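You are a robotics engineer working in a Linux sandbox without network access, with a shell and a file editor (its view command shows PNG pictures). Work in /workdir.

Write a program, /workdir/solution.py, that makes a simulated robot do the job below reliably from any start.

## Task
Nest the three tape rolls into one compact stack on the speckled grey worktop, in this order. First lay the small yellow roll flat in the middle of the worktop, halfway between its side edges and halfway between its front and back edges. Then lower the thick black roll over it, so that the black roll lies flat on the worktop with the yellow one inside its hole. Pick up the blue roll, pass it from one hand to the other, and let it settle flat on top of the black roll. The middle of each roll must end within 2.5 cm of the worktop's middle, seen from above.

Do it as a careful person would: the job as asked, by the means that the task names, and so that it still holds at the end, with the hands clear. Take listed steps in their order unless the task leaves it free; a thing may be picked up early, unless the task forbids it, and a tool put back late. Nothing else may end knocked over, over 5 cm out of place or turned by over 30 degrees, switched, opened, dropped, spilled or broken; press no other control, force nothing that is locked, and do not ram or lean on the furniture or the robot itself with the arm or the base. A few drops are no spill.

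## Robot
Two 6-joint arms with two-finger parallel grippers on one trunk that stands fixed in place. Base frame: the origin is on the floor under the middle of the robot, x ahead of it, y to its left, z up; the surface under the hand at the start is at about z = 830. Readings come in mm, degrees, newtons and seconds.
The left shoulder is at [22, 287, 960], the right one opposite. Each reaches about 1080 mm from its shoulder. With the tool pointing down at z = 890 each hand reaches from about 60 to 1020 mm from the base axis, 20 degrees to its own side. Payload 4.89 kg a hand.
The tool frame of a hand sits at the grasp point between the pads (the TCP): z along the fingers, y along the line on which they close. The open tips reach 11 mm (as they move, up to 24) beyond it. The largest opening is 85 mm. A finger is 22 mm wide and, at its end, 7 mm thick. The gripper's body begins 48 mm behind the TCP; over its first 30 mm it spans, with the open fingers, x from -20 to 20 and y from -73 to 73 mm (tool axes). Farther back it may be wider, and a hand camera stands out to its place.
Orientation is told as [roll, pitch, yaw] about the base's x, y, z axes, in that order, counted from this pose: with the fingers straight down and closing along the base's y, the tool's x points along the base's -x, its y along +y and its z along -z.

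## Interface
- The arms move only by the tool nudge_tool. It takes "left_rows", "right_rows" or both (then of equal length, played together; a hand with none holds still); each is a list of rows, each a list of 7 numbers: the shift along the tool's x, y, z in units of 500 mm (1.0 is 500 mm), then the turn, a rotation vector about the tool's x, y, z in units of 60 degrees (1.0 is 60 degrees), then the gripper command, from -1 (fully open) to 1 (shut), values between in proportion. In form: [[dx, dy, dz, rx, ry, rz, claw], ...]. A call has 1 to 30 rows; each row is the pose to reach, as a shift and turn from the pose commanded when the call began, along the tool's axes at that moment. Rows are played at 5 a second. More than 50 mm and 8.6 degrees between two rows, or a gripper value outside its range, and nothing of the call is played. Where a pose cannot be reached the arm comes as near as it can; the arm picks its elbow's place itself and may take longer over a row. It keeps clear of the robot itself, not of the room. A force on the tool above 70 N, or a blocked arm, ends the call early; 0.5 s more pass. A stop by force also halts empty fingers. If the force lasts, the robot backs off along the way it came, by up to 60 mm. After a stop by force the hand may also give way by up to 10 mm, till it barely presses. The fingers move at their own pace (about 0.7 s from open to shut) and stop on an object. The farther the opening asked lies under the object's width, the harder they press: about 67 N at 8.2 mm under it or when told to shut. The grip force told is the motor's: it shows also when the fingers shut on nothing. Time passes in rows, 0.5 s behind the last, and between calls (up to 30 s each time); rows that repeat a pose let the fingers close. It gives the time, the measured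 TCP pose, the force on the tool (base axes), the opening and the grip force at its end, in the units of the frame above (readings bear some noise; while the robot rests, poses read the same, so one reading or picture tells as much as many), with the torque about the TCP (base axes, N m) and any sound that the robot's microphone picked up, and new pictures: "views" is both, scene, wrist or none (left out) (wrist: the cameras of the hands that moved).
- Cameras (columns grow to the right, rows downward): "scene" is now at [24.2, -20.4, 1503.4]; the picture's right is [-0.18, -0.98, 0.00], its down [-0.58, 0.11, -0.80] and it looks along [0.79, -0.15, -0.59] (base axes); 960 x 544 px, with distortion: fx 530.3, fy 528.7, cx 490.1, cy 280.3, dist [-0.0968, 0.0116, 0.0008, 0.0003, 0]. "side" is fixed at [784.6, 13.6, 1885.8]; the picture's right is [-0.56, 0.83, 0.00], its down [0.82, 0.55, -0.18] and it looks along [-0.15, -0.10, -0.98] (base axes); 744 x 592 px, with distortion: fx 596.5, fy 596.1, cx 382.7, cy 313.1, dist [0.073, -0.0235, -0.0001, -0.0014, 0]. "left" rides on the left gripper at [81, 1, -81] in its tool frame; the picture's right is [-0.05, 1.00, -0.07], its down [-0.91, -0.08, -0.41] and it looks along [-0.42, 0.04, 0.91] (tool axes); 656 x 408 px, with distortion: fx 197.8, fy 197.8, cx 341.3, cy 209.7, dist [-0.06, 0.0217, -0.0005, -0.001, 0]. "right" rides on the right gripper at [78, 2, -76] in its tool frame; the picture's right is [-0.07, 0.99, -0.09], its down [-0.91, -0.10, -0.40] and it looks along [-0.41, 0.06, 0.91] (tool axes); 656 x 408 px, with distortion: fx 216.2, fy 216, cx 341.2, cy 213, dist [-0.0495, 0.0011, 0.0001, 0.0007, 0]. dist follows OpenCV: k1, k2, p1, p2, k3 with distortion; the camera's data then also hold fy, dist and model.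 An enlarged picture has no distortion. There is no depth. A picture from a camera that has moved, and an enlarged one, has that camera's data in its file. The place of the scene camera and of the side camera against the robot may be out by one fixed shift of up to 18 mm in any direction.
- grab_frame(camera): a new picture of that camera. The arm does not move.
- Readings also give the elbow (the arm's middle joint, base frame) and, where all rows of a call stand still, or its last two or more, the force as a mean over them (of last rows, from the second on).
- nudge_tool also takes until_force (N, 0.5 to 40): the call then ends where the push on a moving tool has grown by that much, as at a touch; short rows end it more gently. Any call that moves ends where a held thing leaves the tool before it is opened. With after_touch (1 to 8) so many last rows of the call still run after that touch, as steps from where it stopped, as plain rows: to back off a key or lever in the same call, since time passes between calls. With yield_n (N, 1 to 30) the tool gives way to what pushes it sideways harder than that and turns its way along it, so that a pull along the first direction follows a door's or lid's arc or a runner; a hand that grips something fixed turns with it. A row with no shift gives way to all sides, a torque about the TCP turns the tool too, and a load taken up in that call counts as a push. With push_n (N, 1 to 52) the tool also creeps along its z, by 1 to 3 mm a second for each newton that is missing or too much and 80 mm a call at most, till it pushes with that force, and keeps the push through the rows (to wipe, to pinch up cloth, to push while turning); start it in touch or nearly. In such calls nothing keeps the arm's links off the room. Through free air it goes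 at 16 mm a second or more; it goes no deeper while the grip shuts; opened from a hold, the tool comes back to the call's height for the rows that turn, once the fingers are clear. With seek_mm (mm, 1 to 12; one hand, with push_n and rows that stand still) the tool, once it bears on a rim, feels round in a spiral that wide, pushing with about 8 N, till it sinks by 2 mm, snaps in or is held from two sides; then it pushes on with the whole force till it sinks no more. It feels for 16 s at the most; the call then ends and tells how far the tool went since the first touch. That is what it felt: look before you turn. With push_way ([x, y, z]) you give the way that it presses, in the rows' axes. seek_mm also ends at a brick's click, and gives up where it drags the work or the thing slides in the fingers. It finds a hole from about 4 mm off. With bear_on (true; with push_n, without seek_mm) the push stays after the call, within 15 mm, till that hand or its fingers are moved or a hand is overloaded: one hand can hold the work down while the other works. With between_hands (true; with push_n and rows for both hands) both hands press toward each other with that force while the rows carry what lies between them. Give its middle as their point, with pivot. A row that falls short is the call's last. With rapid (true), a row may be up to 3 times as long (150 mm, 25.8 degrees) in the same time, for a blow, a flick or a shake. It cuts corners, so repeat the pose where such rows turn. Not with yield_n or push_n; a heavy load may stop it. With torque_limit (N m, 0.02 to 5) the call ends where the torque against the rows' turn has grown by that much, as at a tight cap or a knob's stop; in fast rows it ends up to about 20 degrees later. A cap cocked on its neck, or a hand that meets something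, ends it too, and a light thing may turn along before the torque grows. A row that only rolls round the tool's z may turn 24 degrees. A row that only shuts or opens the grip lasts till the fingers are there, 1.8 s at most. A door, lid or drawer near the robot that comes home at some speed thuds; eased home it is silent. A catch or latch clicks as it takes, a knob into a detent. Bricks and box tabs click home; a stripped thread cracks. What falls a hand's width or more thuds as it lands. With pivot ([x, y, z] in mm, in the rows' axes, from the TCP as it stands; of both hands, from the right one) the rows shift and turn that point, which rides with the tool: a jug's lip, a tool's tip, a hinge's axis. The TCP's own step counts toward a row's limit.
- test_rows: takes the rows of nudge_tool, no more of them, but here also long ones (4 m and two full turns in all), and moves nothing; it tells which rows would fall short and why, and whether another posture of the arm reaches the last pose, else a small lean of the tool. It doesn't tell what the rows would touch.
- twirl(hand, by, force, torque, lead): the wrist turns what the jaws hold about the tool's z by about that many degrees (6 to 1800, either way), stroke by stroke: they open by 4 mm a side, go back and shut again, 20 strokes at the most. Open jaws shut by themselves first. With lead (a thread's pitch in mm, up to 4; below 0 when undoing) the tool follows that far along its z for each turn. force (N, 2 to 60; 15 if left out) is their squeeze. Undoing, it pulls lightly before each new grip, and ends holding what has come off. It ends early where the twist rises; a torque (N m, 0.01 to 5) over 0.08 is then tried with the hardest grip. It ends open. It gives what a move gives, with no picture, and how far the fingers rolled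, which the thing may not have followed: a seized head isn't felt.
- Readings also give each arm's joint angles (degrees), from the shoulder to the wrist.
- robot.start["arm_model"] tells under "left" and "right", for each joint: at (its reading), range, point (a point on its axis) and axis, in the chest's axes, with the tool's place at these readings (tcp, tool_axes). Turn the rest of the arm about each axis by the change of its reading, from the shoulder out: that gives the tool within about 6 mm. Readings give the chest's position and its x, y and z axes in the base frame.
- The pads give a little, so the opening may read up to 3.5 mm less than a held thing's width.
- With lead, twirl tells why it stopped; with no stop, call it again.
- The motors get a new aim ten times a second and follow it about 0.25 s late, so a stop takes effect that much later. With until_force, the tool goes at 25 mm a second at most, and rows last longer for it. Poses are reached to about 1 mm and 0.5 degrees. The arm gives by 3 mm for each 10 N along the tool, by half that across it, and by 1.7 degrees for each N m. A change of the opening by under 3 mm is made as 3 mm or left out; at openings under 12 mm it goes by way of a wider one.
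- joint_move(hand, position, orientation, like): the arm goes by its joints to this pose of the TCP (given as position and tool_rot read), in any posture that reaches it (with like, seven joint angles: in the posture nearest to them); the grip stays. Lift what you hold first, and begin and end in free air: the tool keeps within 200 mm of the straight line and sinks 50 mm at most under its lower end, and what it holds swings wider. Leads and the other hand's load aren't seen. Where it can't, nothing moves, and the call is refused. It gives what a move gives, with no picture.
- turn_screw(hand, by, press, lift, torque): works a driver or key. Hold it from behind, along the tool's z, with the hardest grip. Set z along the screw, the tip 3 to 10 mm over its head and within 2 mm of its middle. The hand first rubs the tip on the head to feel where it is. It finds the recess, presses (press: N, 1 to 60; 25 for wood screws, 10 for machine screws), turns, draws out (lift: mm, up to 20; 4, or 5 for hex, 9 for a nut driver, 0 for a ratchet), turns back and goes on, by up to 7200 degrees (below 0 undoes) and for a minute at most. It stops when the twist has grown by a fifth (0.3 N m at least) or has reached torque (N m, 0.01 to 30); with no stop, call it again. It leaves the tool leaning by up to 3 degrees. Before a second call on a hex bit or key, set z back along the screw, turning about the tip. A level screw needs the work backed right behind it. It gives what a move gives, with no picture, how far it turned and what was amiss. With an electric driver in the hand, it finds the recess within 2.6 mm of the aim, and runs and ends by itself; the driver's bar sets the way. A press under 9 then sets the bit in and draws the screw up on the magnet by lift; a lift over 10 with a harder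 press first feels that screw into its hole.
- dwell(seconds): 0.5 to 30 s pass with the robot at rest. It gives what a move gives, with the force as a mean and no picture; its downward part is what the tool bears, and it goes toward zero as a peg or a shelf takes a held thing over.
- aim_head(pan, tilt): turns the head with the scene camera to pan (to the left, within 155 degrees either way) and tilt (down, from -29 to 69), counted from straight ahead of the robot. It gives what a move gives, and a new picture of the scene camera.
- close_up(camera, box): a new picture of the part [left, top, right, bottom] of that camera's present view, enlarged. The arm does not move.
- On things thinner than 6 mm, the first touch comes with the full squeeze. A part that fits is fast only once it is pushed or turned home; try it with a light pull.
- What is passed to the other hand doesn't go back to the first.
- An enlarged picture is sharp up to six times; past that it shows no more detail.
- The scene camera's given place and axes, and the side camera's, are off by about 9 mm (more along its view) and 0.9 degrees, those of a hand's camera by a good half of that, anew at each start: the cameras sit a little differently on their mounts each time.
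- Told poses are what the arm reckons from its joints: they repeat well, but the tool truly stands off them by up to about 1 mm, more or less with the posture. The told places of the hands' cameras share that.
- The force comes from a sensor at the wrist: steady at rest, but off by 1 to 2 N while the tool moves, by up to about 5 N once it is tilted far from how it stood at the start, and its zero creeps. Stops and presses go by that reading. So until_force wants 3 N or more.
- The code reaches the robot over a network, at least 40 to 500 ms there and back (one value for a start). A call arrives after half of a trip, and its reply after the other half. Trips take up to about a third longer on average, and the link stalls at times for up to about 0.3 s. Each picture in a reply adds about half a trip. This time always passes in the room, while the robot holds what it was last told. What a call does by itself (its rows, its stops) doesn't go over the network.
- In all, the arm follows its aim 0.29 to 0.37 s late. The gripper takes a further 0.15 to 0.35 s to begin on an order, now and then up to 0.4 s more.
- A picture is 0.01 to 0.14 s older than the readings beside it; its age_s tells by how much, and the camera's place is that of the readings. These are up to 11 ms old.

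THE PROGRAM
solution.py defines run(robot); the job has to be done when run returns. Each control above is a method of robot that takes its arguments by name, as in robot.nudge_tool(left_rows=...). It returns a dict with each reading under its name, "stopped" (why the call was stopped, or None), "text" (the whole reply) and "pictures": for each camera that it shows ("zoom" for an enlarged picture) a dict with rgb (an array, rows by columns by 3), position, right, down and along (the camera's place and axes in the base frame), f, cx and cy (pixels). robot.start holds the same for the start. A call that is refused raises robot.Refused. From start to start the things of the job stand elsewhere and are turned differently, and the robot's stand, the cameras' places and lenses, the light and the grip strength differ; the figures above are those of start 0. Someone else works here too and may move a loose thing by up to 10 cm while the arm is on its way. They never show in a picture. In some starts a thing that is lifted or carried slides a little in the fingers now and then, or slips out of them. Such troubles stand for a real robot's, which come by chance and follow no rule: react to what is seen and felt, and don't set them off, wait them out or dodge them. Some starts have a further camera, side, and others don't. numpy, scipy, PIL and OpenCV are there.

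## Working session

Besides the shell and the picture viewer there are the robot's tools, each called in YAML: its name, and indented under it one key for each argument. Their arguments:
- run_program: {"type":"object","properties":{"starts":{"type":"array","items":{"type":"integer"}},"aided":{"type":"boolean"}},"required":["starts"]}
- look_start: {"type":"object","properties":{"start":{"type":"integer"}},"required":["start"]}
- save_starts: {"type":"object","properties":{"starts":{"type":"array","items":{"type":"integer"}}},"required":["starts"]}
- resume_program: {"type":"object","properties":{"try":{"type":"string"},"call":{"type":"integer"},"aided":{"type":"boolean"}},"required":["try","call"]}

Start 0 reads:
time_s: 0.0
left_position: [542.5, 141.6, 1105.0]
left_tool_rot: [0.0, 0.2, 0.2]
left_contact_force: [0.0, 0.0, 0.0]
left_torque: [0.0, 0.0, 0.0]
left_finger_gap: 85.0
left_gripper_force: 0.1
left_joint angles: [16.0, 6.8, 0.0, 88.2, 94.9, 89.9, 16.2]
left_elbow: [107.0, 399.2, 1382.2]
right_position: [664.8, -417.5, 1078.4]
right_tool_rot: [0.0, 0.0, 0.0]
right_contact_force: [0.0, 0.0, 0.0]
right_torque: [0.0, 0.0, 0.0]
right_finger_gap: 85.0
right_gripper_force: 0.0
right_joint angles: [-12.6, 13.8, 0.0, 83.9, 97.7, 90.0, -12.6]
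right_elbow: [160.2, -435.1, 1373.1]
chest position: [0.0, 0.2, 960.0]
chest axes: [[1.0, 0.0, 0.0], [0.0, 1.0, 0.0], [0.0, 0.0, 1.0]]
head pan, tilt: [-10.5, 36.4]
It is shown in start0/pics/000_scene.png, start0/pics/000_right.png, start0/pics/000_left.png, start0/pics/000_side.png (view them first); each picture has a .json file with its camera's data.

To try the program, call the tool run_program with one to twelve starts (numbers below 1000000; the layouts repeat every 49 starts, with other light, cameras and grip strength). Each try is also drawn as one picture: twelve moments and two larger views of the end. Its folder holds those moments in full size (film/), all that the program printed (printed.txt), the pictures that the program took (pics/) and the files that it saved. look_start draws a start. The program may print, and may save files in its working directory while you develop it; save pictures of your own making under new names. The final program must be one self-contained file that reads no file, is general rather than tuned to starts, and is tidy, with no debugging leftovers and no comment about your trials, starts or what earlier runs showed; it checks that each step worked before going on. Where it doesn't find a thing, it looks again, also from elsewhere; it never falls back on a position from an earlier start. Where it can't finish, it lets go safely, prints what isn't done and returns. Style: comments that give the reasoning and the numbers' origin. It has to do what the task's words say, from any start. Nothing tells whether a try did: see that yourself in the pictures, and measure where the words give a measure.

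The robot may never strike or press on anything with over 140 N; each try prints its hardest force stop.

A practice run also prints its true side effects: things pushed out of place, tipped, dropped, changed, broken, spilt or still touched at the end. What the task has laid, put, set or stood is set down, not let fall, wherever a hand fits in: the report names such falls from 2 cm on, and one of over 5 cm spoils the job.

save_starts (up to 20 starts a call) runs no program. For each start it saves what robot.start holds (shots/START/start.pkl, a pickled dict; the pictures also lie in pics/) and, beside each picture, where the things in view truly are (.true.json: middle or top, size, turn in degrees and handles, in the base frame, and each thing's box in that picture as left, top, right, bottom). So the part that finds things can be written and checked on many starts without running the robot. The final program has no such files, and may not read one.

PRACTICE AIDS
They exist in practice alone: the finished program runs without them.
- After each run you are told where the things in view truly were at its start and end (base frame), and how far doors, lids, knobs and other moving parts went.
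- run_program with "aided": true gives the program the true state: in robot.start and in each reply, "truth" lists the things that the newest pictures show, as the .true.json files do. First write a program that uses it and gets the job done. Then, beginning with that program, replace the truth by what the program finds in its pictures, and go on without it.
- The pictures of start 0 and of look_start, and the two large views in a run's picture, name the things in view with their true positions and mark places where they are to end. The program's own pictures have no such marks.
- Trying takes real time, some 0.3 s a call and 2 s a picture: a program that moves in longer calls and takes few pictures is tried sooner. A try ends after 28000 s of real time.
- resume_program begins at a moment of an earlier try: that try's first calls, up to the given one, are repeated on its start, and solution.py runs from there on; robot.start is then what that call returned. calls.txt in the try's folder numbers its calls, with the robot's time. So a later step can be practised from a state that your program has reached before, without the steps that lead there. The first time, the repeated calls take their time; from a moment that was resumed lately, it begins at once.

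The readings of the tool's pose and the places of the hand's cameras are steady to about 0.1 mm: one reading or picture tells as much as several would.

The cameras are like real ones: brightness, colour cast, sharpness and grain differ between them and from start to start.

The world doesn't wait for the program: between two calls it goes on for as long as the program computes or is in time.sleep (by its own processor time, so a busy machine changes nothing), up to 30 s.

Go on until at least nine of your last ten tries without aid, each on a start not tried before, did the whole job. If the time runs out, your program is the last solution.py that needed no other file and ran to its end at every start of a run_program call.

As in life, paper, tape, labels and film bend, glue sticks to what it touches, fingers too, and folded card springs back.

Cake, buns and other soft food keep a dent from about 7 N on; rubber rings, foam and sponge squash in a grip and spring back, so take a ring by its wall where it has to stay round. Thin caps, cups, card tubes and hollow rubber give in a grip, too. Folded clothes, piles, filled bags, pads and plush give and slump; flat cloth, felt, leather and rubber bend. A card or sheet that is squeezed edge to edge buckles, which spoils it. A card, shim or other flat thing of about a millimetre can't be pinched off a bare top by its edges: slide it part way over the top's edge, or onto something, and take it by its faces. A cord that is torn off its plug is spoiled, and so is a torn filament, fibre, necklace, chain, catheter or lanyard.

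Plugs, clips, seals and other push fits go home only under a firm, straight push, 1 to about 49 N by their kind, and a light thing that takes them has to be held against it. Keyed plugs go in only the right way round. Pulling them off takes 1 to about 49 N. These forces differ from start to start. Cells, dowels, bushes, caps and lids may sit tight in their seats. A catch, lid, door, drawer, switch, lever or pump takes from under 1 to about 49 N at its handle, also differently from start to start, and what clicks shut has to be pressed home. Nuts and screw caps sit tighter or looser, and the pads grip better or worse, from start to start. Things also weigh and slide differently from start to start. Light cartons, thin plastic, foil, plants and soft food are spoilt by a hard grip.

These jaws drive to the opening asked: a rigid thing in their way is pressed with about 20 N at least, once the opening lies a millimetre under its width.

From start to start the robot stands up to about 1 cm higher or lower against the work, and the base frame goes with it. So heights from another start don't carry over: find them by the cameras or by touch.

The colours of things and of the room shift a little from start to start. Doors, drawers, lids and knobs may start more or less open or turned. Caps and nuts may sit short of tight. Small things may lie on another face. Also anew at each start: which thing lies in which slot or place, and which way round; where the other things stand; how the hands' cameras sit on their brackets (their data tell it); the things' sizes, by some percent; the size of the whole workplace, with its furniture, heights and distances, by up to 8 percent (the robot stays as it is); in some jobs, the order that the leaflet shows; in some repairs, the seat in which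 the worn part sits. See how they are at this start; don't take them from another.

```bash
cd /workdir; ls -laR . | head -50; cat start0/pics/*.json; nproc; python3 -c "import cv2, scipy, numpy; print(cv2.__version__, scipy.__version__, numpy.__version__)"
```

```text
.:
total 16
drwxr-xr-x  4 agent agent 4096 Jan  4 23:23 .
drwxr-xr-x 22 root  root  4096 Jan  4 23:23 ..
drwxr-xr-x  2 agent agent 4096 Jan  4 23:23 pics
drwxr-xr-x  3 agent agent 4096 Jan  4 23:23 start0

./pics:
total 8
drwxr-xr-x 2 agent agent 4096 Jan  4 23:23 .
drwxr-xr-x 4 agent agent 4096 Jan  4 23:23 ..

./start0:
total 12
drwxr-xr-x 3 agent agent 4096 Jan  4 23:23 .
drwxr-xr-x 4 agent agent 4096 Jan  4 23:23 ..
drwxr-xr-x 2 agent agent 4096 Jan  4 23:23 pics

./start0/pics:
total 2204
drwxr-xr-x 2 agent agent   4096 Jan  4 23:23 .
drwxr-xr-x 3 agent agent   4096 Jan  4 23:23 ..
-rw-r--r-- 1 agent agent    272 Jan  1  1970 000_left.json
-rw-r--r-- 1 agent agent 398923 Jan  1  1970 000_left.png
-rw-r--r-- 1 agent agent    274 Jan  1  1970 000_right.json
-rw-r--r-- 1 agent agent 448393 Jan  1  1970 000_right.png
-rw-r--r-- 1 agent agent    274 Jan  1  1970 000_scene.json
-rw-r--r-- 1 agent agent 689471 Jan  1  1970 000_scene.png
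-rw-r--r-- 1 agent agent    267 Jan  1  1970 000_side.json
-rw-r--r-- 1 agent agent 684791 Jan  1  1970 000_side.png
{"position": [460.6, 143.1, 1184.6], "right": [0.0525, 0.9959, 0.0737], "down": [0.909, -0.0783, 0.4096], "along": [0.4137, 0.0455, -0.9093], "f": 197.8, "cx": 341.3, "cy": 209.7, "fy": 197.8, "dist": [-0.06, 0.0217, -0.0005, -0.001, 0], "model": "radial", "age_s": 0.126}{"position": [586.4, -414.6, 1153.3], "right": [0.0681, 0.9935, 0.0915], "down": [0.9102, -0.0995, 0.4023], "along": [0.4087, 0.0559, -0.911], "f": 216.2, "cx": 341.2, "cy": 213.0, "fy": 216.0, "dist": [-0.0495, 0.0011, 0.0001, 0.0007, 0], "model": "radial", "age_s": 0.105}{"position": [24.2, -20.4, 1503.4], "right": [-0.1823, -0.9832, 0.0], "down": [-0.5838, 0.1083, -0.8047], "along": [0.7912, -0.1467, -0.5937], "f": 530.3, "cx": 490.1, "cy": 280.3, "fy": 528.7, "dist": [-0.0968, 0.0116, 0.0008, 0.0003, 0], "model": "radial", "age_s": 0.115}{"position": [784.6, 13.6, 1885.8], "right": [-0.559, 0.8292, 0.0], "down": [0.8158, 0.55, -0.179], "along": [-0.1484, -0.1, -0.9839], "f": 596.5, "cx": 382.7, "cy": 313.1, "fy": 596.1, "dist": [0.073, -0.0235, -0.0001, -0.0014, 0], "model": "radial", "age_s": 0.134}2
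4.12.0 1.16.1 2.3.5
```

View /workdir/start0/pics/000_scene.png

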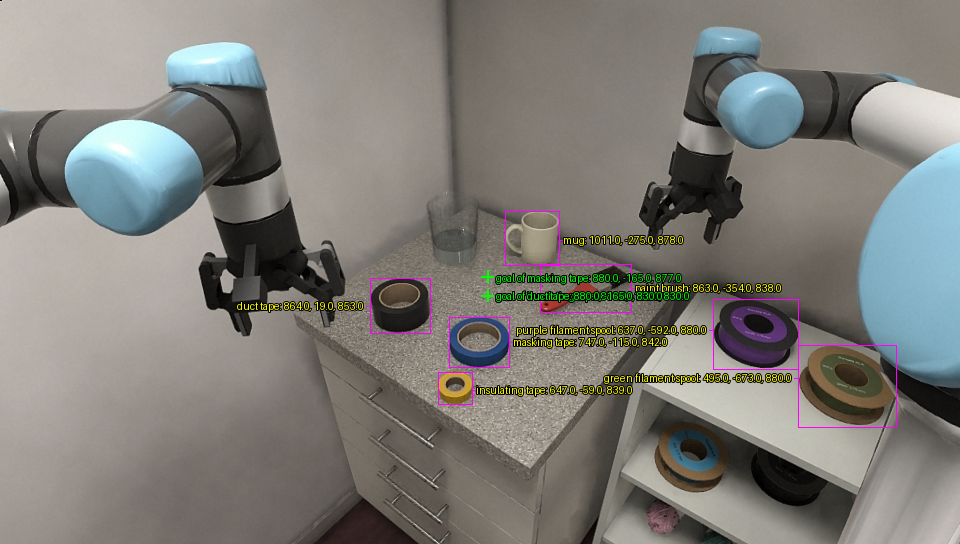

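View /workdir/start0/pics/000_right.png

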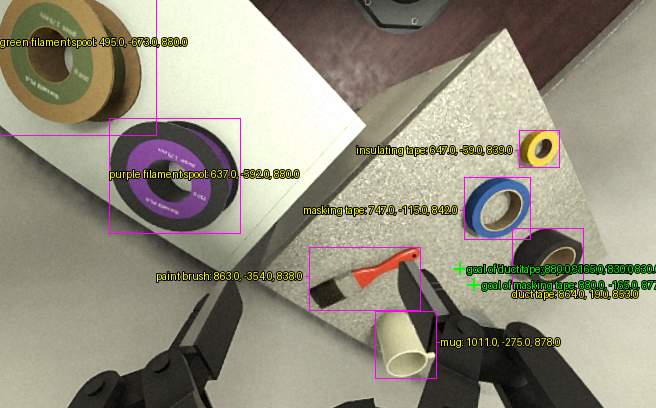

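View /workdir/start0/pics/000_left.png

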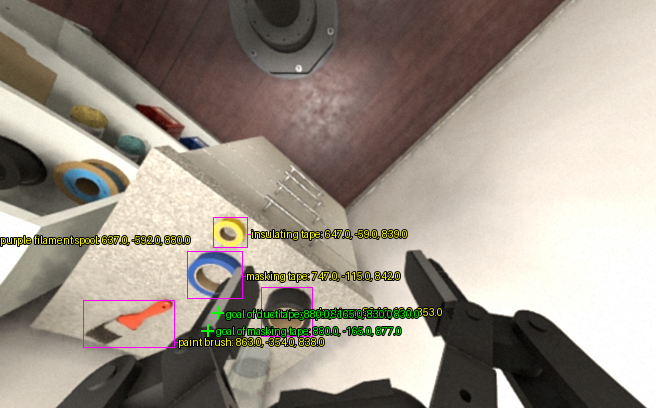

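View /workdir/start0/pics/000_side.png

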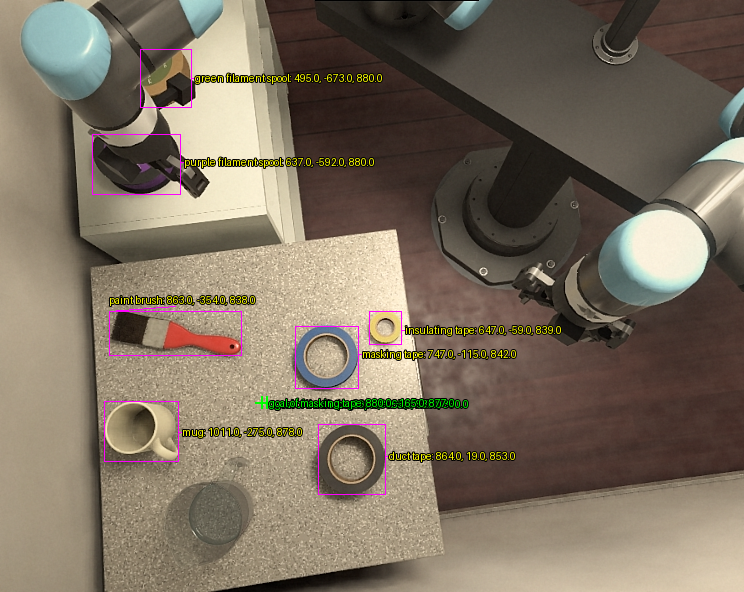

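save_starts:
  starts: [0,1,2,3,4,5,6,7,8,9,10,11,12,13,14,15,16,17,18,19]

```text
shots/0: start.pkl, pics/000_scene.true.json, pics/000_right.true.json, pics/000_left.true.json, pics/000_side.true.json
shots/1: start.pkl, pics/000_scene.true.json, pics/000_right.true.json, pics/000_left.true.json, pics/000_side.true.json
shots/2: start.pkl, pics/000_scene.true.json, pics/000_right.true.json, pics/000_left.true.json, pics/000_side.true.json
shots/3: start.pkl, pics/000_scene.true.json, pics/000_right.true.json, pics/000_left.true.json, pics/000_side.true.json
shots/4: start.pkl, pics/000_scene.true.json, pics/000_right.true.json, pics/000_left.true.json, pics/000_side.true.json
shots/5: start.pkl, pics/000_scene.true.json, pics/000_right.true.json, pics/000_left.true.json, pics/000_side.true.json
shots/6: start.pkl, pics/000_scene.true.json, pics/000_right.true.json, pics/000_left.true.json, pics/000_side.true.json
shots/7: start.pkl, pics/000_scene.true.json, pics/000_right.true.json, pics/000_left.true.json, pics/000_side.true.json
shots/8: start.pkl, pics/000_scene.true.json, pics/000_right.true.json, pics/000_left.true.json, pics/000_side.true.json
shots/9: start.pkl, pics/000_scene.true.json, pics/000_right.true.json, pics/000_left.true.json, pics/000_side.true.json
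shots/10: start.pkl, pics/000_scene.true.json, pics/000_right.true.json, pics/000_left.true.json, pics/000_side.true.json
shots/11: start.pkl, pics/000_scene.true.json, pics/000_right.true.json, pics/000_left.true.json, pics/000_side.true.json
shots/12: start.pkl, pics/000_scene.true.json, pics/000_right.true.json, pics/000_left.true.json, pics/000_side.true.json
shots/13: start.pkl, pics/000_scene.true.json, pics/000_right.true.json, pics/000_left.true.json, pics/000_side.true.json
shots/14: start.pkl, pics/000_scene.true.json, pics/000_right.true.json, pics/000_left.true.json, pics/000_side.true.json
shots/15: start.pkl, pics/000_scene.true.json, pics/000_right.true.json, pics/000_left.true.json, pics/000_side.true.json
shots/16: start.pkl, pics/000_scene.true.json, pics/000_right.true.json, pics/000_left.true.json, pics/000_side.true.json
shots/17: start.pkl, pics/000_scene.true.json, pics/000_right.true.json, pics/000_left.true.json, pics/000_side.true.json
shots/18: start.pkl, pics/000_scene.true.json, pics/000_right.true.json, pics/000_left.true.json, pics/000_side.true.json
shots/19: start.pkl, pics/000_scene.true.json, pics/000_right.true.json, pics/000_left.true.json, pics/000_side.true.json
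```

```bash
cd /workdir; ls shots/0 shots/0/pics; cat shots/0/pics/000_scene.true.json; echo; cat shots/1/pics/000_side.true.json; python3 -c "
import pickle, pprint
s=pickle.load(open('shots/0/start.pkl','rb'))
for k,v in s.items():
    if k=='pictures':
        for c,p in v.items(): print(c,{a:(b if a!='rgb' else (b.shape,b.dtype)) for a,b in p.items()})
    else: print(k, v)
"
```

```text
shots/0:
pics
start.pkl

shots/0/pics:
000_left.json
000_left.png
000_left.true.json
000_right.json
000_right.png
000_right.true.json
000_scene.json
000_scene.png
000_scene.true.json
000_side.json
000_side.png
000_side.true.json
{"time_s": 0.0, "things": [{"name": "insulating tape", "centre": [647.0, -59.0, 839.0], "size": [56.0, 56.0, 17.0], "yaw": -126.0, "tilt": 0, "foot_top_z": [830.0, 847.0], "box": [438, 372, 472, 404]}, {"name": "hobby chest worktop", "top": [878.0, -162.0, 830.0], "size": [564.0, 534.0], "yaw": -138.0}, {"name": "duct tape", "centre": [864.0, 19.0, 853.0], "size": [110.0, 110.0, 46.0], "yaw": -134.0, "tilt": 0, "foot_top_z": [830.0, 876.0], "box": [370, 278, 430, 333]}, {"name": "masking tape", "centre": [747.0, -115.0, 842.0], "size": [107.0, 107.0, 24.0], "yaw": 43.0, "tilt": 0, "foot_top_z": [830.0, 854.0], "box": [449, 317, 509, 367]}, {"name": "purple filament spool", "centre": [637.0, -592.0, 880.0], "size": [133.0, 133.0, 42.0], "yaw": -125.0, "tilt": 0, "foot_top_z": [859.0, 901.0], "box": [713, 299, 798, 369]}, {"name": "paint brush", "centre": [863.0, -354.0, 838.0], "size": [218.0, 51.0, 17.0], "yaw": -67.0, "tilt": 0, "foot_top_z": [830.0, 847.0], "handles": [[838.0, -295.0, 838.0]], "box": [540, 264, 631, 312]}, {"name": "green filament spool", "centre": [495.0, -673.0, 880.0], "size": [133.0, 133.0, 42.0], "yaw": -129.0, "tilt": 0, "foot_top_z":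 [859.0, 901.0], "box": [798, 345, 896, 427]}, {"name": "mug", "centre": [1011.0, -275.0, 878.0], "size": [116.0, 78.0, 95.0], "yaw": 84.0, "tilt": 0, "foot_top_z": [830.0, 925.0], "handles": [[1017.0, -222.0, 886.0]], "box": [505, 211, 559, 265]}]}
{"time_s": 0.0, "things": [{"name": "insulating tape", "centre": [856.0, 131.0, 938.0], "size": [68.0, 68.0, 21.0], "yaw": 170.0, "tilt": 0, "foot_top_z": [928.0, 949.0], "box": [385, 237, 420, 273]}, {"name": "hobby chest worktop", "top": [948.0, 36.0, 928.0], "size": [637.0, 603.0], "yaw": -129.0}, {"name": "duct tape", "centre": [889.0, 305.0, 954.0], "size": [124.0, 124.0, 52.0], "yaw": 42.0, "tilt": 0, "foot_top_z": [928.0, 979.0], "box": [436, 163, 501, 231]}, {"name": "masking tape", "centre": [630.0, -32.0, 941.0], "size": [121.0, 121.0, 27.0], "yaw": 41.0, "tilt": 0, "foot_top_z": [928.0, 955.0], "box": [230, 218, 294, 281]}, {"name": "purple filament spool", "centre": [759.0, -479.0, 984.0], "size": [151.0, 151.0, 47.0], "yaw": -47.0, "tilt": 0, "foot_top_z": [960.0, 1007.0], "box": [96, 435, 194, 530]}, {"name": "green filament spool", "centre": [572.0, -601.0, 984.0], "size": [151.0, 151.0, 47.0], "yaw": -139.0, "tilt": 0, "foot_top_z": [960.0, 1007.0], "box": [-22, 424, 71, 517]}]}stopped None
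text time_s: 0.0
left_position: [542.5, 141.6, 1105.0]
left_tool_rot: [0.0, 0.2, 0.2]
left_contact_force: [0.0, 0.0, 0.0]
left_torque: [0.0, 0.0, 0.0]
left_finger_gap: 85.0
left_gripper_force: 0.1
left_joint angles: [16.0, 6.8, 0.0, 88.2, 94.9, 89.9, 16.2]
left_elbow: [107.0, 399.2, 1382.2]
right_position: [664.8, -417.5, 1078.4]
right_tool_rot: [0.0, 0.0, 0.0]
right_contact_force: [0.0, 0.0, 0.0]
right_torque: [0.0, 0.0, 0.0]
right_finger_gap: 85.0
right_gripper_force: 0.0
right_joint angles: [-12.6, 13.8, 0.0, 83.9, 97.7, 90.0, -12.6]
right_elbow: [160.2, -435.1, 1373.1]
chest position: [0.0, 0.2, 960.0]
chest axes: [[1.0, 0.0, 0.0], [0.0, 1.0, 0.0], [0.0, 0.0, 1.0]]
head pan, tilt: [-10.5, 36.4]
time_s 0.0
left_position [542.5, 141.6, 1105.0]
left_tool_rot [0.0, 0.2, 0.2]
left_contact_force [0.0, 0.0, 0.0]
left_torque [0.0, 0.0, 0.0]
left_finger_gap 85.0
left_gripper_force 0.1
left_joint angles [16.0, 6.8, 0.0, 88.2, 94.9, 89.9, 16.2]
left_elbow [107.0, 399.2, 1382.2]
right_position [664.8, -417.5, 1078.4]
right_tool_rot [0.0, 0.0, 0.0]
right_contact_force [0.0, 0.0, 0.0]
right_torque [0.0, 0.0, 0.0]
right_finger_gap 85.0
right_gripper_force 0.0
right_joint angles [-12.6, 13.8, 0.0, 83.9, 97.7, 90.0, -12.6]
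right_elbow [160.2, -435.1, 1373.1]
chest position [0.0, 0.2, 960.0]
chest axes [[1.0, 0.0, 0.0], [0.0, 1.0, 0.0], [0.0, 0.0, 1.0]]
head pan, tilt [-10.5, 36.4]
scene {'position': array([  24.2,  -20.4, 1503.4]), 'right': array([-0.1823, -0.9832,  0.    ]), 'down': array([-0.5838,  0.1083, -0.8047]), 'along': array([ 0.7912, -0.1467, -0.5937]), 'f': 530.3, 'cx': 490.1, 'cy': 280.3, 'fy': 528.7, 'dist': array([-0.0968,  0.0116,  0.0008,  0.0003,  0.    ]), 'model': 'radial', 'age_s': 0.115, 'rgb': ((544, 960, 3), dtype('uint8'))}
right {'position': array([ 586.4, -414.6, 1153.3]), 'right': array([0.0681, 0.9935, 0.0915]), 'down': array([ 0.9102, -0.0995,  0.4023]), 'along': array([ 0.4087,  0.0559, -0.911 ]), 'f': 216.2, 'cx': 341.2, 'cy': 213.0, 'fy': 216.0, 'dist': array([-0.0495,  0.0011,  0.0001,  0.0007,  0.    ]), 'model': 'radial', 'age_s': 0.105, 'rgb': ((408, 656, 3), dtype('uint8'))}
left {'position': array([ 460.6,  143.1, 1184.6]), 'right': array([0.0525, 0.9959, 0.0737]), 'down': array([ 0.909 , -0.0783,  0.4096]), 'along': array([ 0.4137,  0.0455, -0.9093]), 'f': 197.8, 'cx': 341.3, 'cy': 209.7, 'fy': 197.8, 'dist': array([-0.06  ,  0.0217, -0.0005, -0.001 ,  0.    ]), 'model': 'radial', 'age_s': 0.126, 'rgb': ((408, 656, 3), dtype('uint8'))}
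side {'position': array([ 784.6,   13.6, 1885.8]), 'right': array([-0.559 ,  0.8292,  0.    ]), 'down': array([ 0.8158,  0.55  , -0.179 ]), 'along': array([-0.1484, -0.1   , -0.9839]), 'f': 596.5, 'cx': 382.7, 'cy': 313.1, 'fy': 596.1, 'dist': array([ 0.073 , -0.0235, -0.0001, -0.0014,  0.    ]), 'model': 'radial', 'age_s': 0.134, 'rgb': ((592, 744, 3), dtype('uint8'))}
arm_model {'left': {'at': [16.05, 6.84, 0.0, 88.23, 94.93, 89.95, 16.2], 'range': [[-170.0, 170.0], [-95.0, 112.0], [0.0, 0.0], [2.0, 164.0], [-66.0, 273.0], [-170.0, 170.0], [-175.0, 175.0]], 'point': [[60.0, 420.0, 0.0], [21.9, 287.4, 0.0], [21.9, 287.4, 0.0], [106.7, 399.3, 422.0], [482.0, 291.3, 387.3], [446.9, 169.3, 387.3], [542.7, 141.6, 287.0]], 'axis': [[0.0, 0.0, -1.0], [0.2764, 0.961, 0.0], [0.0, 0.0, 0.0], [0.2764, 0.961, 0.0], [-0.2764, -0.961, 0.0], [0.961, -0.2764, -0.0025], [0.0026, 0.0002, 1.0]], 'slides': [False, False, False, False, False, False, False], 'tcp': [542.3, 141.6, 145.0], 'tool_axes': [[-1.0, -0.0026, 0.0026], [-0.0026, 1.0, -0.0002], [-0.0026, -0.0002, -1.0]]}, 'right': {'at': [-12.57, 13.78, 0.0, 83.9, 97.66, 89.99, -12.59], 'range': [[-170.0, 170.0], [-95.0, 112.0], [0.0, 0.0], [2.0, 164.0], [-66.0, 273.0], [-170.0, 170.0], [-175.0, 175.0]], 'point': [[60.0, -420.0, 0.0], [90.0, -285.3, 0.0], [90.0, -285.3, 0.0], [160.3, -435.2, 412.8], [539.5, -519.8, 360.4], [567.1, -395.8, 360.4], [664.7, -417.6, 260.4]], 'axis': [[0.0, 0.0, 1.0], [0.2177, 0.976, 0.0], [0.0, 0.0, 0.0], [0.2177, 0.976, 0.0], [-0.2177, -0.976, 0.0], [-0.976, 0.2177, 0.0003], [-0.0003, 0.0002, -1.0]], 'slides': [False, False, False, False, False, False, False], 'tcp': [664.7, -417.6, 118.4], 'tool_axes': [[-1.0, -0.0004, 0.0003], [-0.0004, 1.0, 0.0002], [-0.0003, 0.0002, -1.0]]}}
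```

```bash
cd /workdir; mkdir -p dev; cat > dev/mont.py <<'E'
import sys, cv2, numpy as np
def mont(files, cols, scale, out, labels=None):
    ims=[cv2.imread(f) if isinstance(f,str) else f for f in files]
    ims=[cv2.resize(i,None,fx=scale,fy=scale,interpolation=cv2.INTER_AREA) for i in ims]
    h=max(i.shape[0] for i in ims); w=max(i.shape[1] for i in ims)
    rows=(len(ims)+cols-1)//cols
    M=np.zeros((rows*h,cols*w,3),np.uint8)
    for k,i in enumerate(ims):
        r,c=divmod(k,cols); M[r*h:r*h+i.shape[0],c*w:c*w+i.shape[1]]=i
        l=labels[k] if labels else (files[k][-32:] if isinstance(files[k],str) else str(k))
        cv2.putText(M,str(l),(c*w+4,r*h+14),0,0.45,(0,255,0),1)
    cv2.imwrite(out,M)
if __name__=='__main__':
    mont(sys.argv[4:],int(sys.argv[1]),float(sys.argv[2]),sys.argv[3])
E
python3 dev/mont.py 3 0.65 dev/m1.jpg shots/{1,2,3,4,5,6,7,8,9}/pics/000_scene.png; python3 dev/mont.py 3 0.65 dev/m2.jpg shots/{10,11,12,13,14,15,16,17,18}/pics/000_scene.png;  python3 dev/mont.py 5 0.5 dev/m3.jpg shots/{0..19}/pics/000_side.png
```

```text
(no output)
```

View /workdir/dev/m1.jpg

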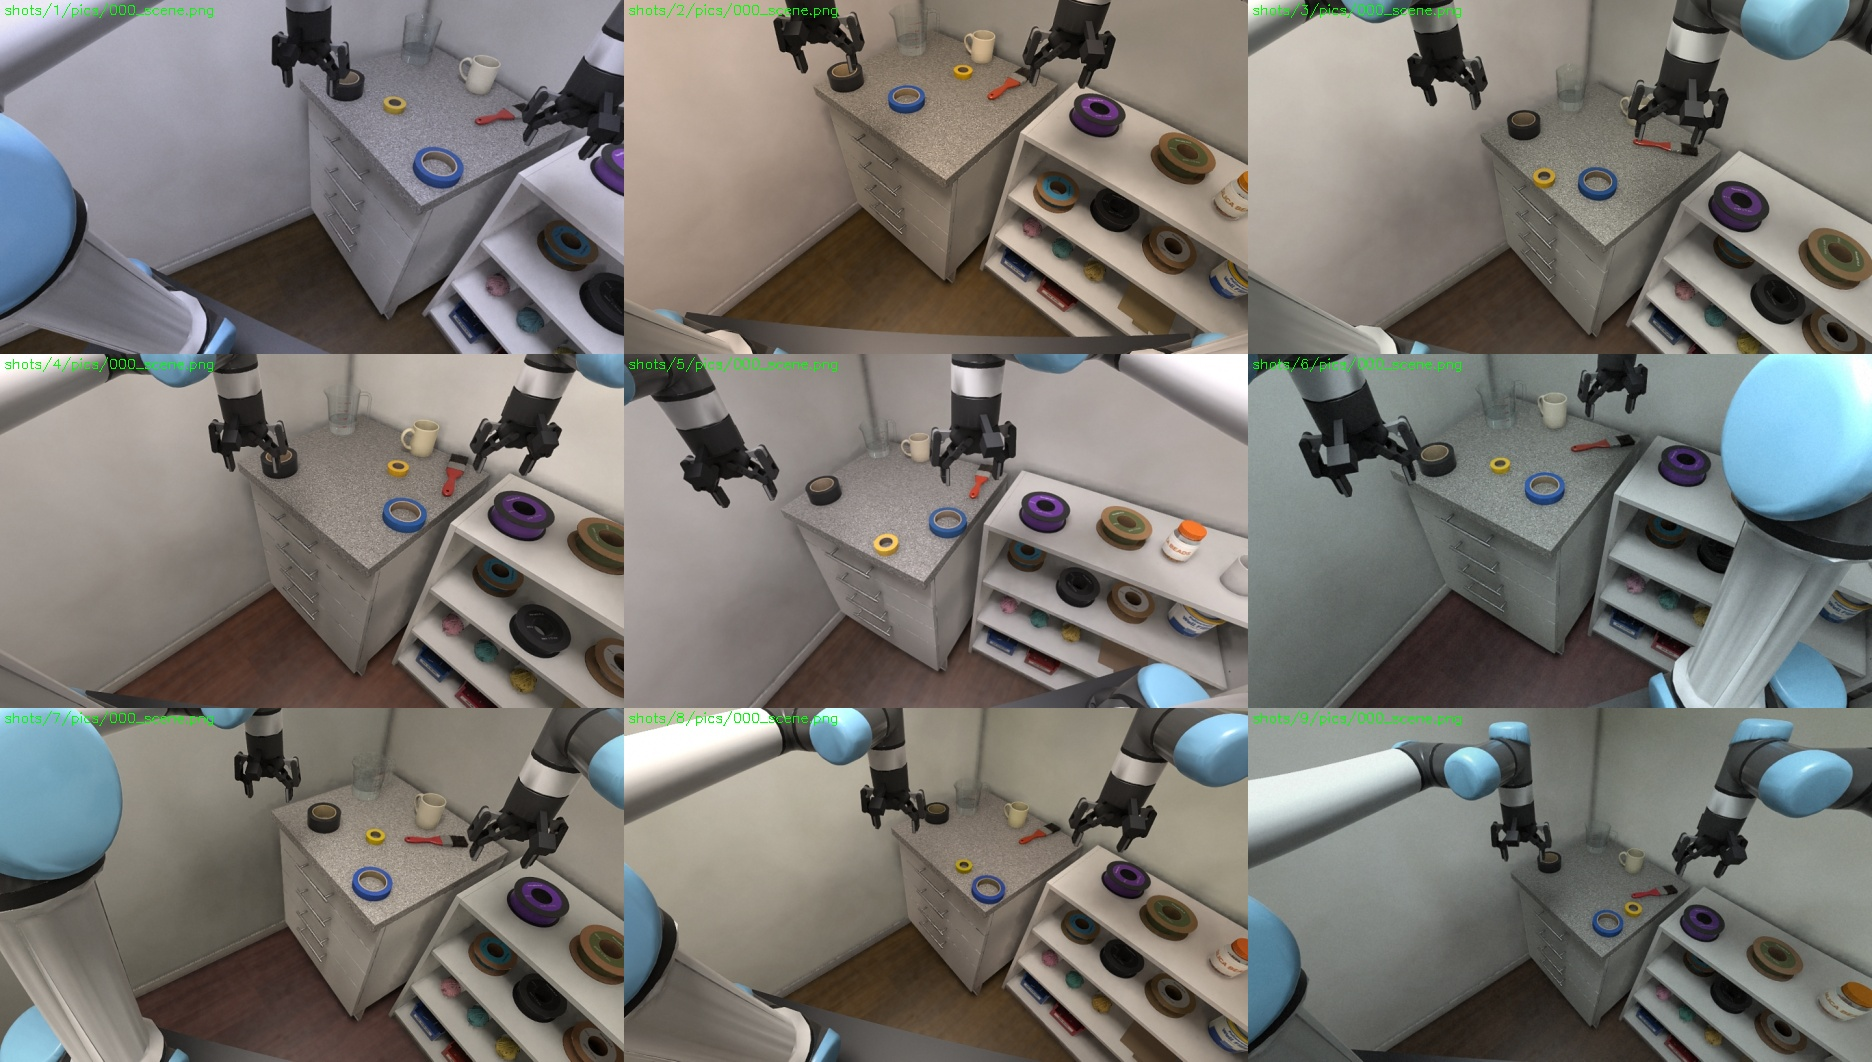

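View /workdir/dev/m3.jpg

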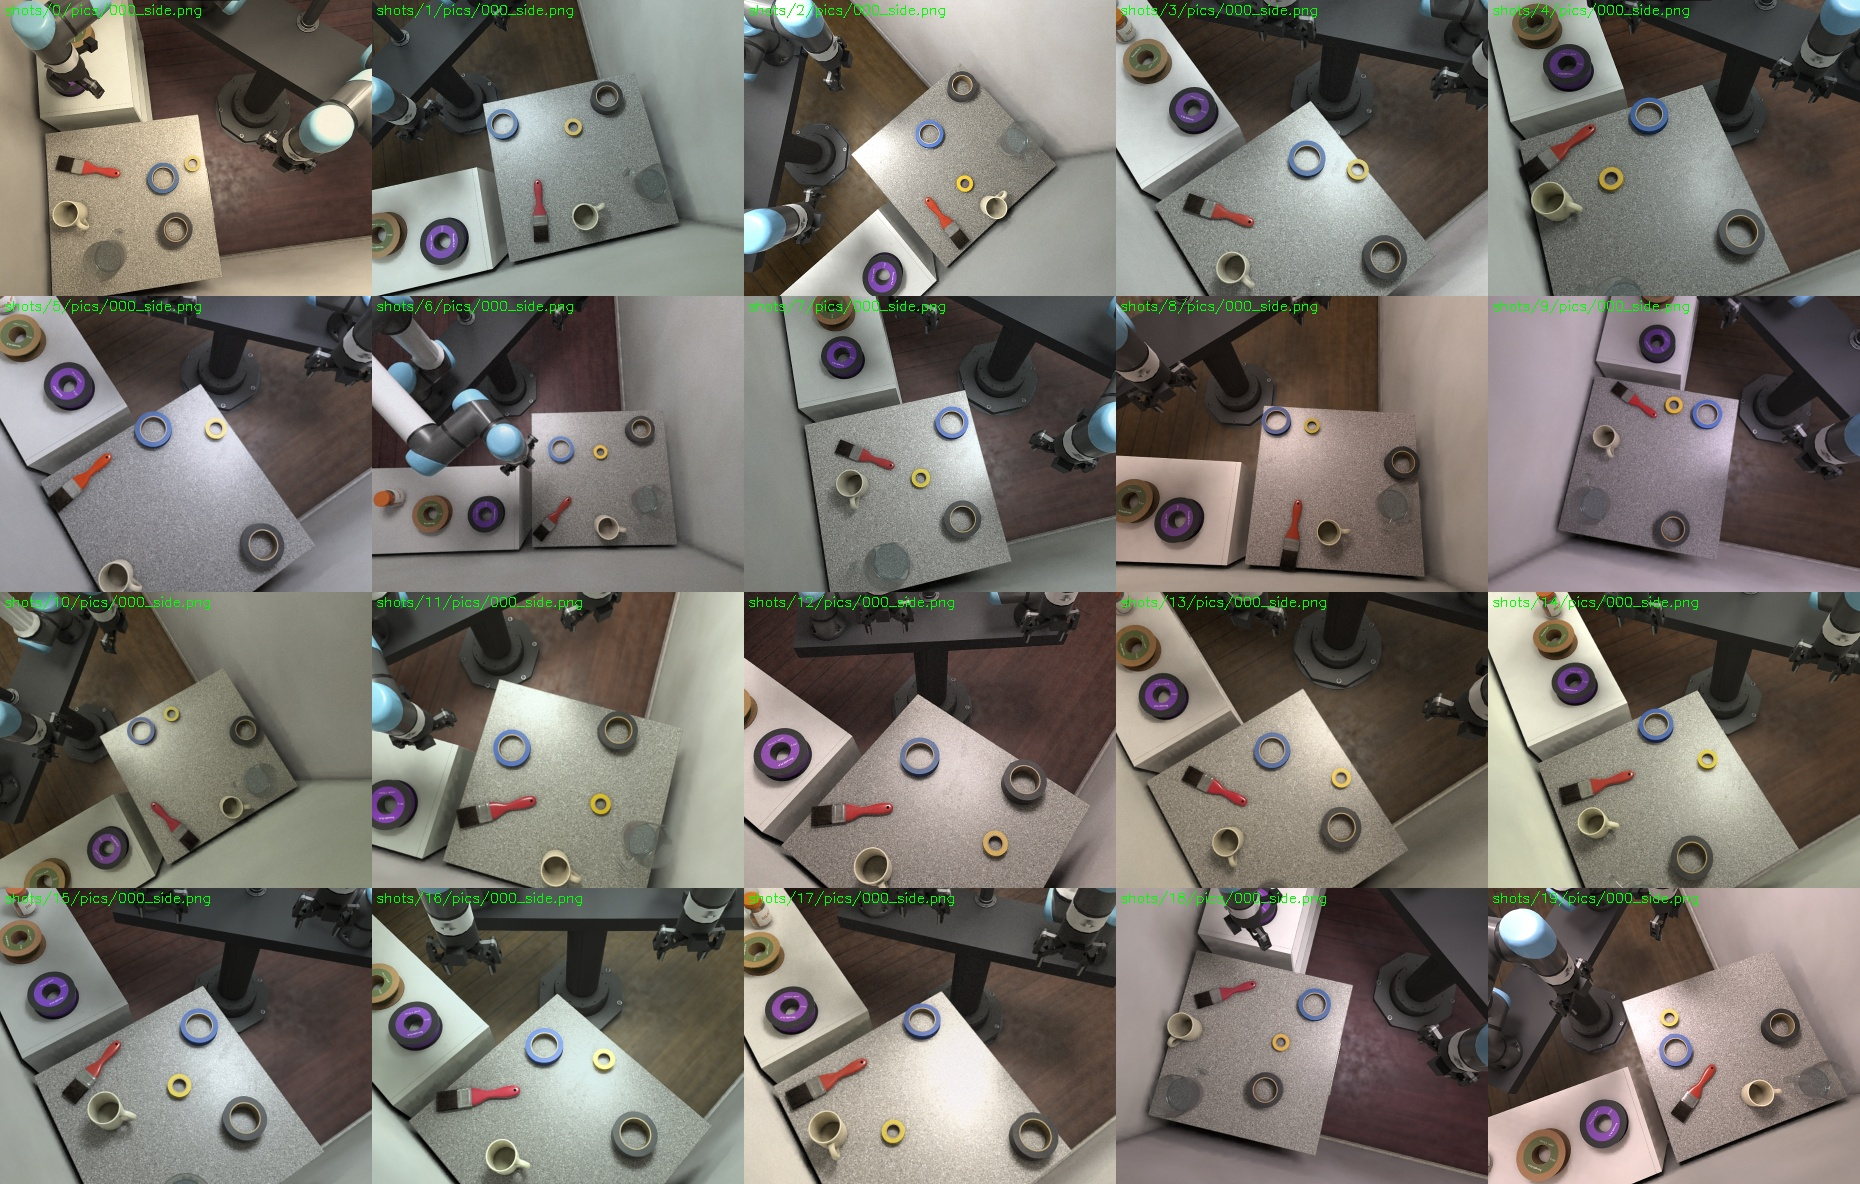

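save_starts:
  starts: [20,21,22,23,24,25,26,27,28,29,30,31,32,33,34,35,36,49,50,1000]

```text
shots/20: start.pkl, pics/000_scene.true.json, pics/000_right.true.json, pics/000_left.true.json, pics/000_side.true.json
shots/21: start.pkl, pics/000_scene.true.json, pics/000_right.true.json, pics/000_left.true.json, pics/000_side.true.json
shots/22: start.pkl, pics/000_scene.true.json, pics/000_right.true.json, pics/000_left.true.json, pics/000_side.true.json
shots/23: start.pkl, pics/000_scene.true.json, pics/000_right.true.json, pics/000_left.true.json, pics/000_side.true.json
shots/24: start.pkl, pics/000_scene.true.json, pics/000_right.true.json, pics/000_left.true.json, pics/000_side.true.json
shots/25: start.pkl, pics/000_scene.true.json, pics/000_right.true.json, pics/000_left.true.json, pics/000_side.true.json
shots/26: start.pkl, pics/000_scene.true.json, pics/000_right.true.json, pics/000_left.true.json, pics/000_side.true.json
shots/27: start.pkl, pics/000_scene.true.json, pics/000_right.true.json, pics/000_left.true.json, pics/000_side.true.json
shots/28: start.pkl, pics/000_scene.true.json, pics/000_right.true.json, pics/000_left.true.json, pics/000_side.true.json
shots/29: start.pkl, pics/000_scene.true.json, pics/000_right.true.json, pics/000_left.true.json, pics/000_side.true.json
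shots/30: start.pkl, pics/000_scene.true.json, pics/000_right.true.json, pics/000_left.true.json, pics/000_side.true.json
shots/31: start.pkl, pics/000_scene.true.json, pics/000_right.true.json, pics/000_left.true.json, pics/000_side.true.json
shots/32: start.pkl, pics/000_scene.true.json, pics/000_right.true.json, pics/000_left.true.json, pics/000_side.true.json
shots/33: start.pkl, pics/000_scene.true.json, pics/000_right.true.json, pics/000_left.true.json, pics/000_side.true.json
shots/34: start.pkl, pics/000_scene.true.json, pics/000_right.true.json, pics/000_left.true.json, pics/000_side.true.json
shots/35: start.pkl, pics/000_scene.true.json, pics/000_right.true.json, pics/000_left.true.json, pics/000_side.true.json
shots/36: start.pkl, pics/000_scene.true.json, pics/000_right.true.json, pics/000_left.true.json, pics/000_side.true.json
shots/49: start.pkl, pics/000_scene.true.json, pics/000_right.true.json, pics/000_left.true.json, pics/000_side.true.json
shots/50: start.pkl, pics/000_scene.true.json, pics/000_right.true.json, pics/000_left.true.json, pics/000_side.true.json
shots/1000: start.pkl, pics/000_scene.true.json, pics/000_right.true.json, pics/000_left.true.json, pics/000_side.true.json
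```

```bash
cd /workdir; cat > dev/common.py <<'E'
import pickle, json, glob, os, numpy as np
def truth(n):
    T={}
    for f in glob.glob(f'/workdir/shots/{n}/pics/*.true.json'):
        for t in json.load(open(f))['things']: T[t['name']]=t
    return T
def start(n): return pickle.load(open(f'/workdir/shots/{n}/start.pkl','rb'))
def all_starts(): return sorted(int(x) for x in os.listdir('/workdir/shots'))
E
cd dev; python3 -c "
from common import *
names=set()
for n in all_starts():
    T=truth(n); s=start(n); names|=set(T)
    w=T['hobby chest worktop']
    f=lambda v:' '.join('%d'%x for x in v)
    print(n,'W',f(w['top']),f(w['size']),int(w['yaw']),*['| '+f(T[k]['centre'][:2])+' s'+f(T[k]['size'][1:])+(' T%d'%T[k]['tilt'] if T[k]['tilt'] else '') if k in T else '| -' for k in ('insulating tape','duct tape','masking tape')],'| L',f(s['left_position']),'R',f(s['right_position']),'cam',f(s['pictures']['scene']['position']),'side' in s['pictures'])
print(names)
"
```

```text
0 W 878 -162 830 564 534 -138 | 647 -59 s56 17 | 864 19 s110 46 | 747 -115 s107 24 | L 542 141 1105 R 664 -417 1078 cam 24 -20 1503 True
1 W 948 36 928 637 603 -129 | 856 131 s68 21 | 889 305 s124 52 | 630 -32 s121 27 | L 499 254 1176 R 525 -195 1158 cam 7 39 1485 True
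2 W 926 19 886 607 574 -131 | 983 -73 s65 20 | 920 326 s118 49 | 813 109 s115 26 | L 519 211 1184 R 517 -215 1166 cam 11 3 1479 True
3 W 839 -2 842 569 538 -130 | 631 141 s62 19 | 855 253 s110 46 | 634 -9 s108 24 | L 515 298 1158 R 461 -111 1165 cam 16 18 1488 True
4 W 893 -48 919 623 589 -135 | 876 -167 s69 21 | 863 228 s121 51 | 641 -159 s118 26 | L 524 201 1147 R 533 -296 1162 cam 17 6 1488 True
5 W 898 -30 901 616 583 -132 | 610 28 s69 21 | 922 239 s120 50 | 665 -165 s117 26 | L 498 255 1206 R 444 -163 1219 cam 15 -23 1489 True
6 W 903 -201 856 577 546 -139 | 841 -125 s58 18 | 910 55 s112 47 | 702 -223 s109 24 | L 463 101 1166 R 641 -357 1115 cam 10 -28 1483 True
7 W 897 -62 822 561 531 -137 | 837 -32 s58 18 | 883 139 s109 46 | 631 -35 s106 24 | L 645 240 1061 R 506 -239 1082 cam 10 20 1481 True
8 W 920 19 819 558 527 -131 | 707 75 s57 17 | 1006 235 s108 45 | 613 -16 s105 24 | L 511 231 1113 R 516 -218 1129 cam 14 21 1486 True
9 W 846 -131 826 561 531 -139 | 655 -242 s62 19 | 926 89 s109 45 | 583 -139 s106 24 | L 547 119 1133 R 471 -302 1155 cam 20 4 1493 True
10 W 883 -40 924 627 593 -133 | 715 122 s65 20 | 1041 140 s122 51 | 613 11 s119 26 | L 494 264 1184 R 456 -129 1225 cam 27 -1 1506 True
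11 W 888 -58 900 606 573 -133 | 965 21 s60 18 | 793 173 s118 49 | 686 -142 s115 26 | L 529 183 1180 R 595 -287 1134 cam 17 18 1490 True
12 W 926 -23 922 633 599 -130 | 989 127 s68 21 | 822 230 s123 51 | 718 -69 s120 27 | L 476 295 1168 R 455 -134 1204 cam 22 -7 1496 True
13 W 936 1 802 551 521 -131 | 780 153 s55 17 | 911 188 s107 45 | 763 -61 s104 23 | L 639 310 1130 R 540 -148 1104 cam 14 -14 1484 True
14 W 889 -60 856 577 546 -135 | 719 32 s60 18 | 1009 65 s112 47 | 655 -154 s109 24 | L 509 234 1123 R 507 -238 1137 cam 14 22 1487 True
15 W 926 -121 913 616 583 -136 | 849 -120 s68 21 | 907 76 s120 50 | 651 -102 s117 26 | L 449 151 1218 R 503 -245 1228 cam 16 1 1486 True
16 W 877 -115 827 561 531 -135 | 705 7 s61 19 | 912 71 s109 45 | 666 -159 s106 24 | L 534 170 1082 R 607 -313 1131 cam 22 13 1497 True
17 W 871 -16 882 607 574 -131 | 928 -67 s62 19 | 843 297 s118 49 | 580 -83 s115 26 | L 508 235 1197 R 459 -118 1212 cam 23 18 1500 True
18 W 883 -152 826 558 528 -140 | 799 -112 s54 17 | 924 -17 s108 45 | 637 -147 s106 24 | L 535 163 1148 R 683 -366 1053 cam 28 -6 1508 True
19 W 888 -36 930 634 600 -135 | 641 -32 s68 21 | 1028 104 s123 51 | 715 -136 s120 27 | L 533 172 1174 R 443 -167 1243 cam 6 -41 1484 True
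20 W 850 -209 888 608 575 -142 | 703 -22 s64 19 | 847 14 s118 49 | 568 -136 s115 26 | L 525 195 1149 R 616 -446 1122 cam 3 26 1474 True
21 W 861 -194 928 634 599 -142 | 808 -70 s64 20 | 943 77 s123 51 | 603 -261 s120 27 | L 451 145 1221 R 541 -254 1201 cam 14 -16 1484 True
22 W 859 2 821 560 530 -129 | 676 53 s60 18 | 764 206 s109 45 | 574 -30 s106 24 | L 514 222 1125 R 557 -231 1050 cam 19 2 1491 True
23 W 876 -54 810 548 518 -136 | 569 -40 s58 18 | 808 158 s106 44 | 696 -97 s104 23 | L 595 324 1140 R 653 -228 1044 cam 17 11 1488 True
24 W 887 -64 914 621 587 -135 | 796 -72 s66 20 | 864 144 s121 50 | 700 -163 s117 26 | L 525 194 1194 R 510 -230 1165 cam 10 19 1480 True
25 W 912 -227 909 622 588 -141 | 661 -114 s63 19 | 852 -29 s121 50 | 728 -253 s118 26 | L 548 116 1136 R 494 -263 1242 cam 9 -47 1492 True
26 W 925 -147 898 607 574 -140 | 950 -37 s64 20 | 1017 134 s118 49 | 725 -220 s115 26 | L 451 145 1229 R 574 -316 1160 cam 11 -21 1482 True
27 W 911 -121 852 575 544 -140 | 829 -73 s57 18 | 913 91 s112 47 | 693 -220 s109 24 | L 625 214 1077 R 479 -290 1163 cam 27 -6 1506 True
28 W 924 34 919 626 592 -131 | 744 -85 s62 19 | 803 122 s122 51 | 597 -18 s118 26 | L 496 259 1212 R 443 -168 1222 cam 17 10 1488 True
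29 W 899 -77 828 561 531 -131 | 838 188 s57 18 | 944 79 s109 46 | 700 -103 s106 24 | L 498 255 1082 R 538 -156 1079 cam 3 -21 1472 True
30 W 896 -76 919 625 591 -136 | 702 59 s66 20 | 911 275 s121 51 | 641 -82 s118 26 | L 513 224 1176 R 572 -272 1167 cam 26 14 1505 True
31 W 941 -2 827 562 532 -130 | 860 20 s64 20 | 918 179 s109 46 | 732 -105 s106 24 | L 499 253 1118 R 539 -152 1087 cam 17 -7 1487 True
32 W 914 -120 823 556 526 -135 | 981 -192 s55 17 | 991 -2 s108 45 | 659 -171 s105 23 | L 545 129 1086 R 512 -227 1103 cam 18 -1 1490 True
33 W 910 -87 847 574 543 -133 | 917 -179 s64 20 | 853 112 s112 47 | 656 -46 s109 24 | L 562 230 1161 R 519 -210 1142 cam 5 25 1476 True
34 W 883 -125 934 639 604 -137 | 691 2 s64 20 | 877 70 s124 52 | 603 -132 s121 27 | L 454 135 1231 R 509 -234 1199 cam 20 -17 1495 True
35 W 927 -123 823 566 536 -138 | 808 56 s57 18 | 996 67 s110 46 | 632 -119 s107 24 | L 619 301 1079 R 564 -263 1148 cam 16 25 1491 True
36 W 879 -115 910 622 589 -135 | 666 -19 s69 21 | 807 137 s121 50 | 546 -142 s118 26 | L 532 176 1173 R 490 -271 1223 cam 16 -26 1492 True
49 W 878 -162 830 564 534 -138 | 647 -59 s56 17 | 864 19 s110 46 | 747 -115 s107 24 | L 591 171 1094 R 602 -305 1108 cam 19 -27 1496 True
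50 W 948 36 928 637 603 -129 | 856 131 s68 21 | 889 305 s124 52 | 630 -32 s121 27 | L 430 200 1252 R 378 -83 1229 cam 28 14 1511 True
1000 W 850 -209 888 608 575 -142 | 703 -22 s64 19 | 847 14 s118 49 | 568 -136 s115 26 | L 451 144 1198 R 581 -381 1172 cam 21 -34 1505 True
{'green filament spool', 'paint brush', 'duct tape', 'mug', 'insulating tape', 'hobby chest worktop', 'masking tape', 'purple filament spool'}
```

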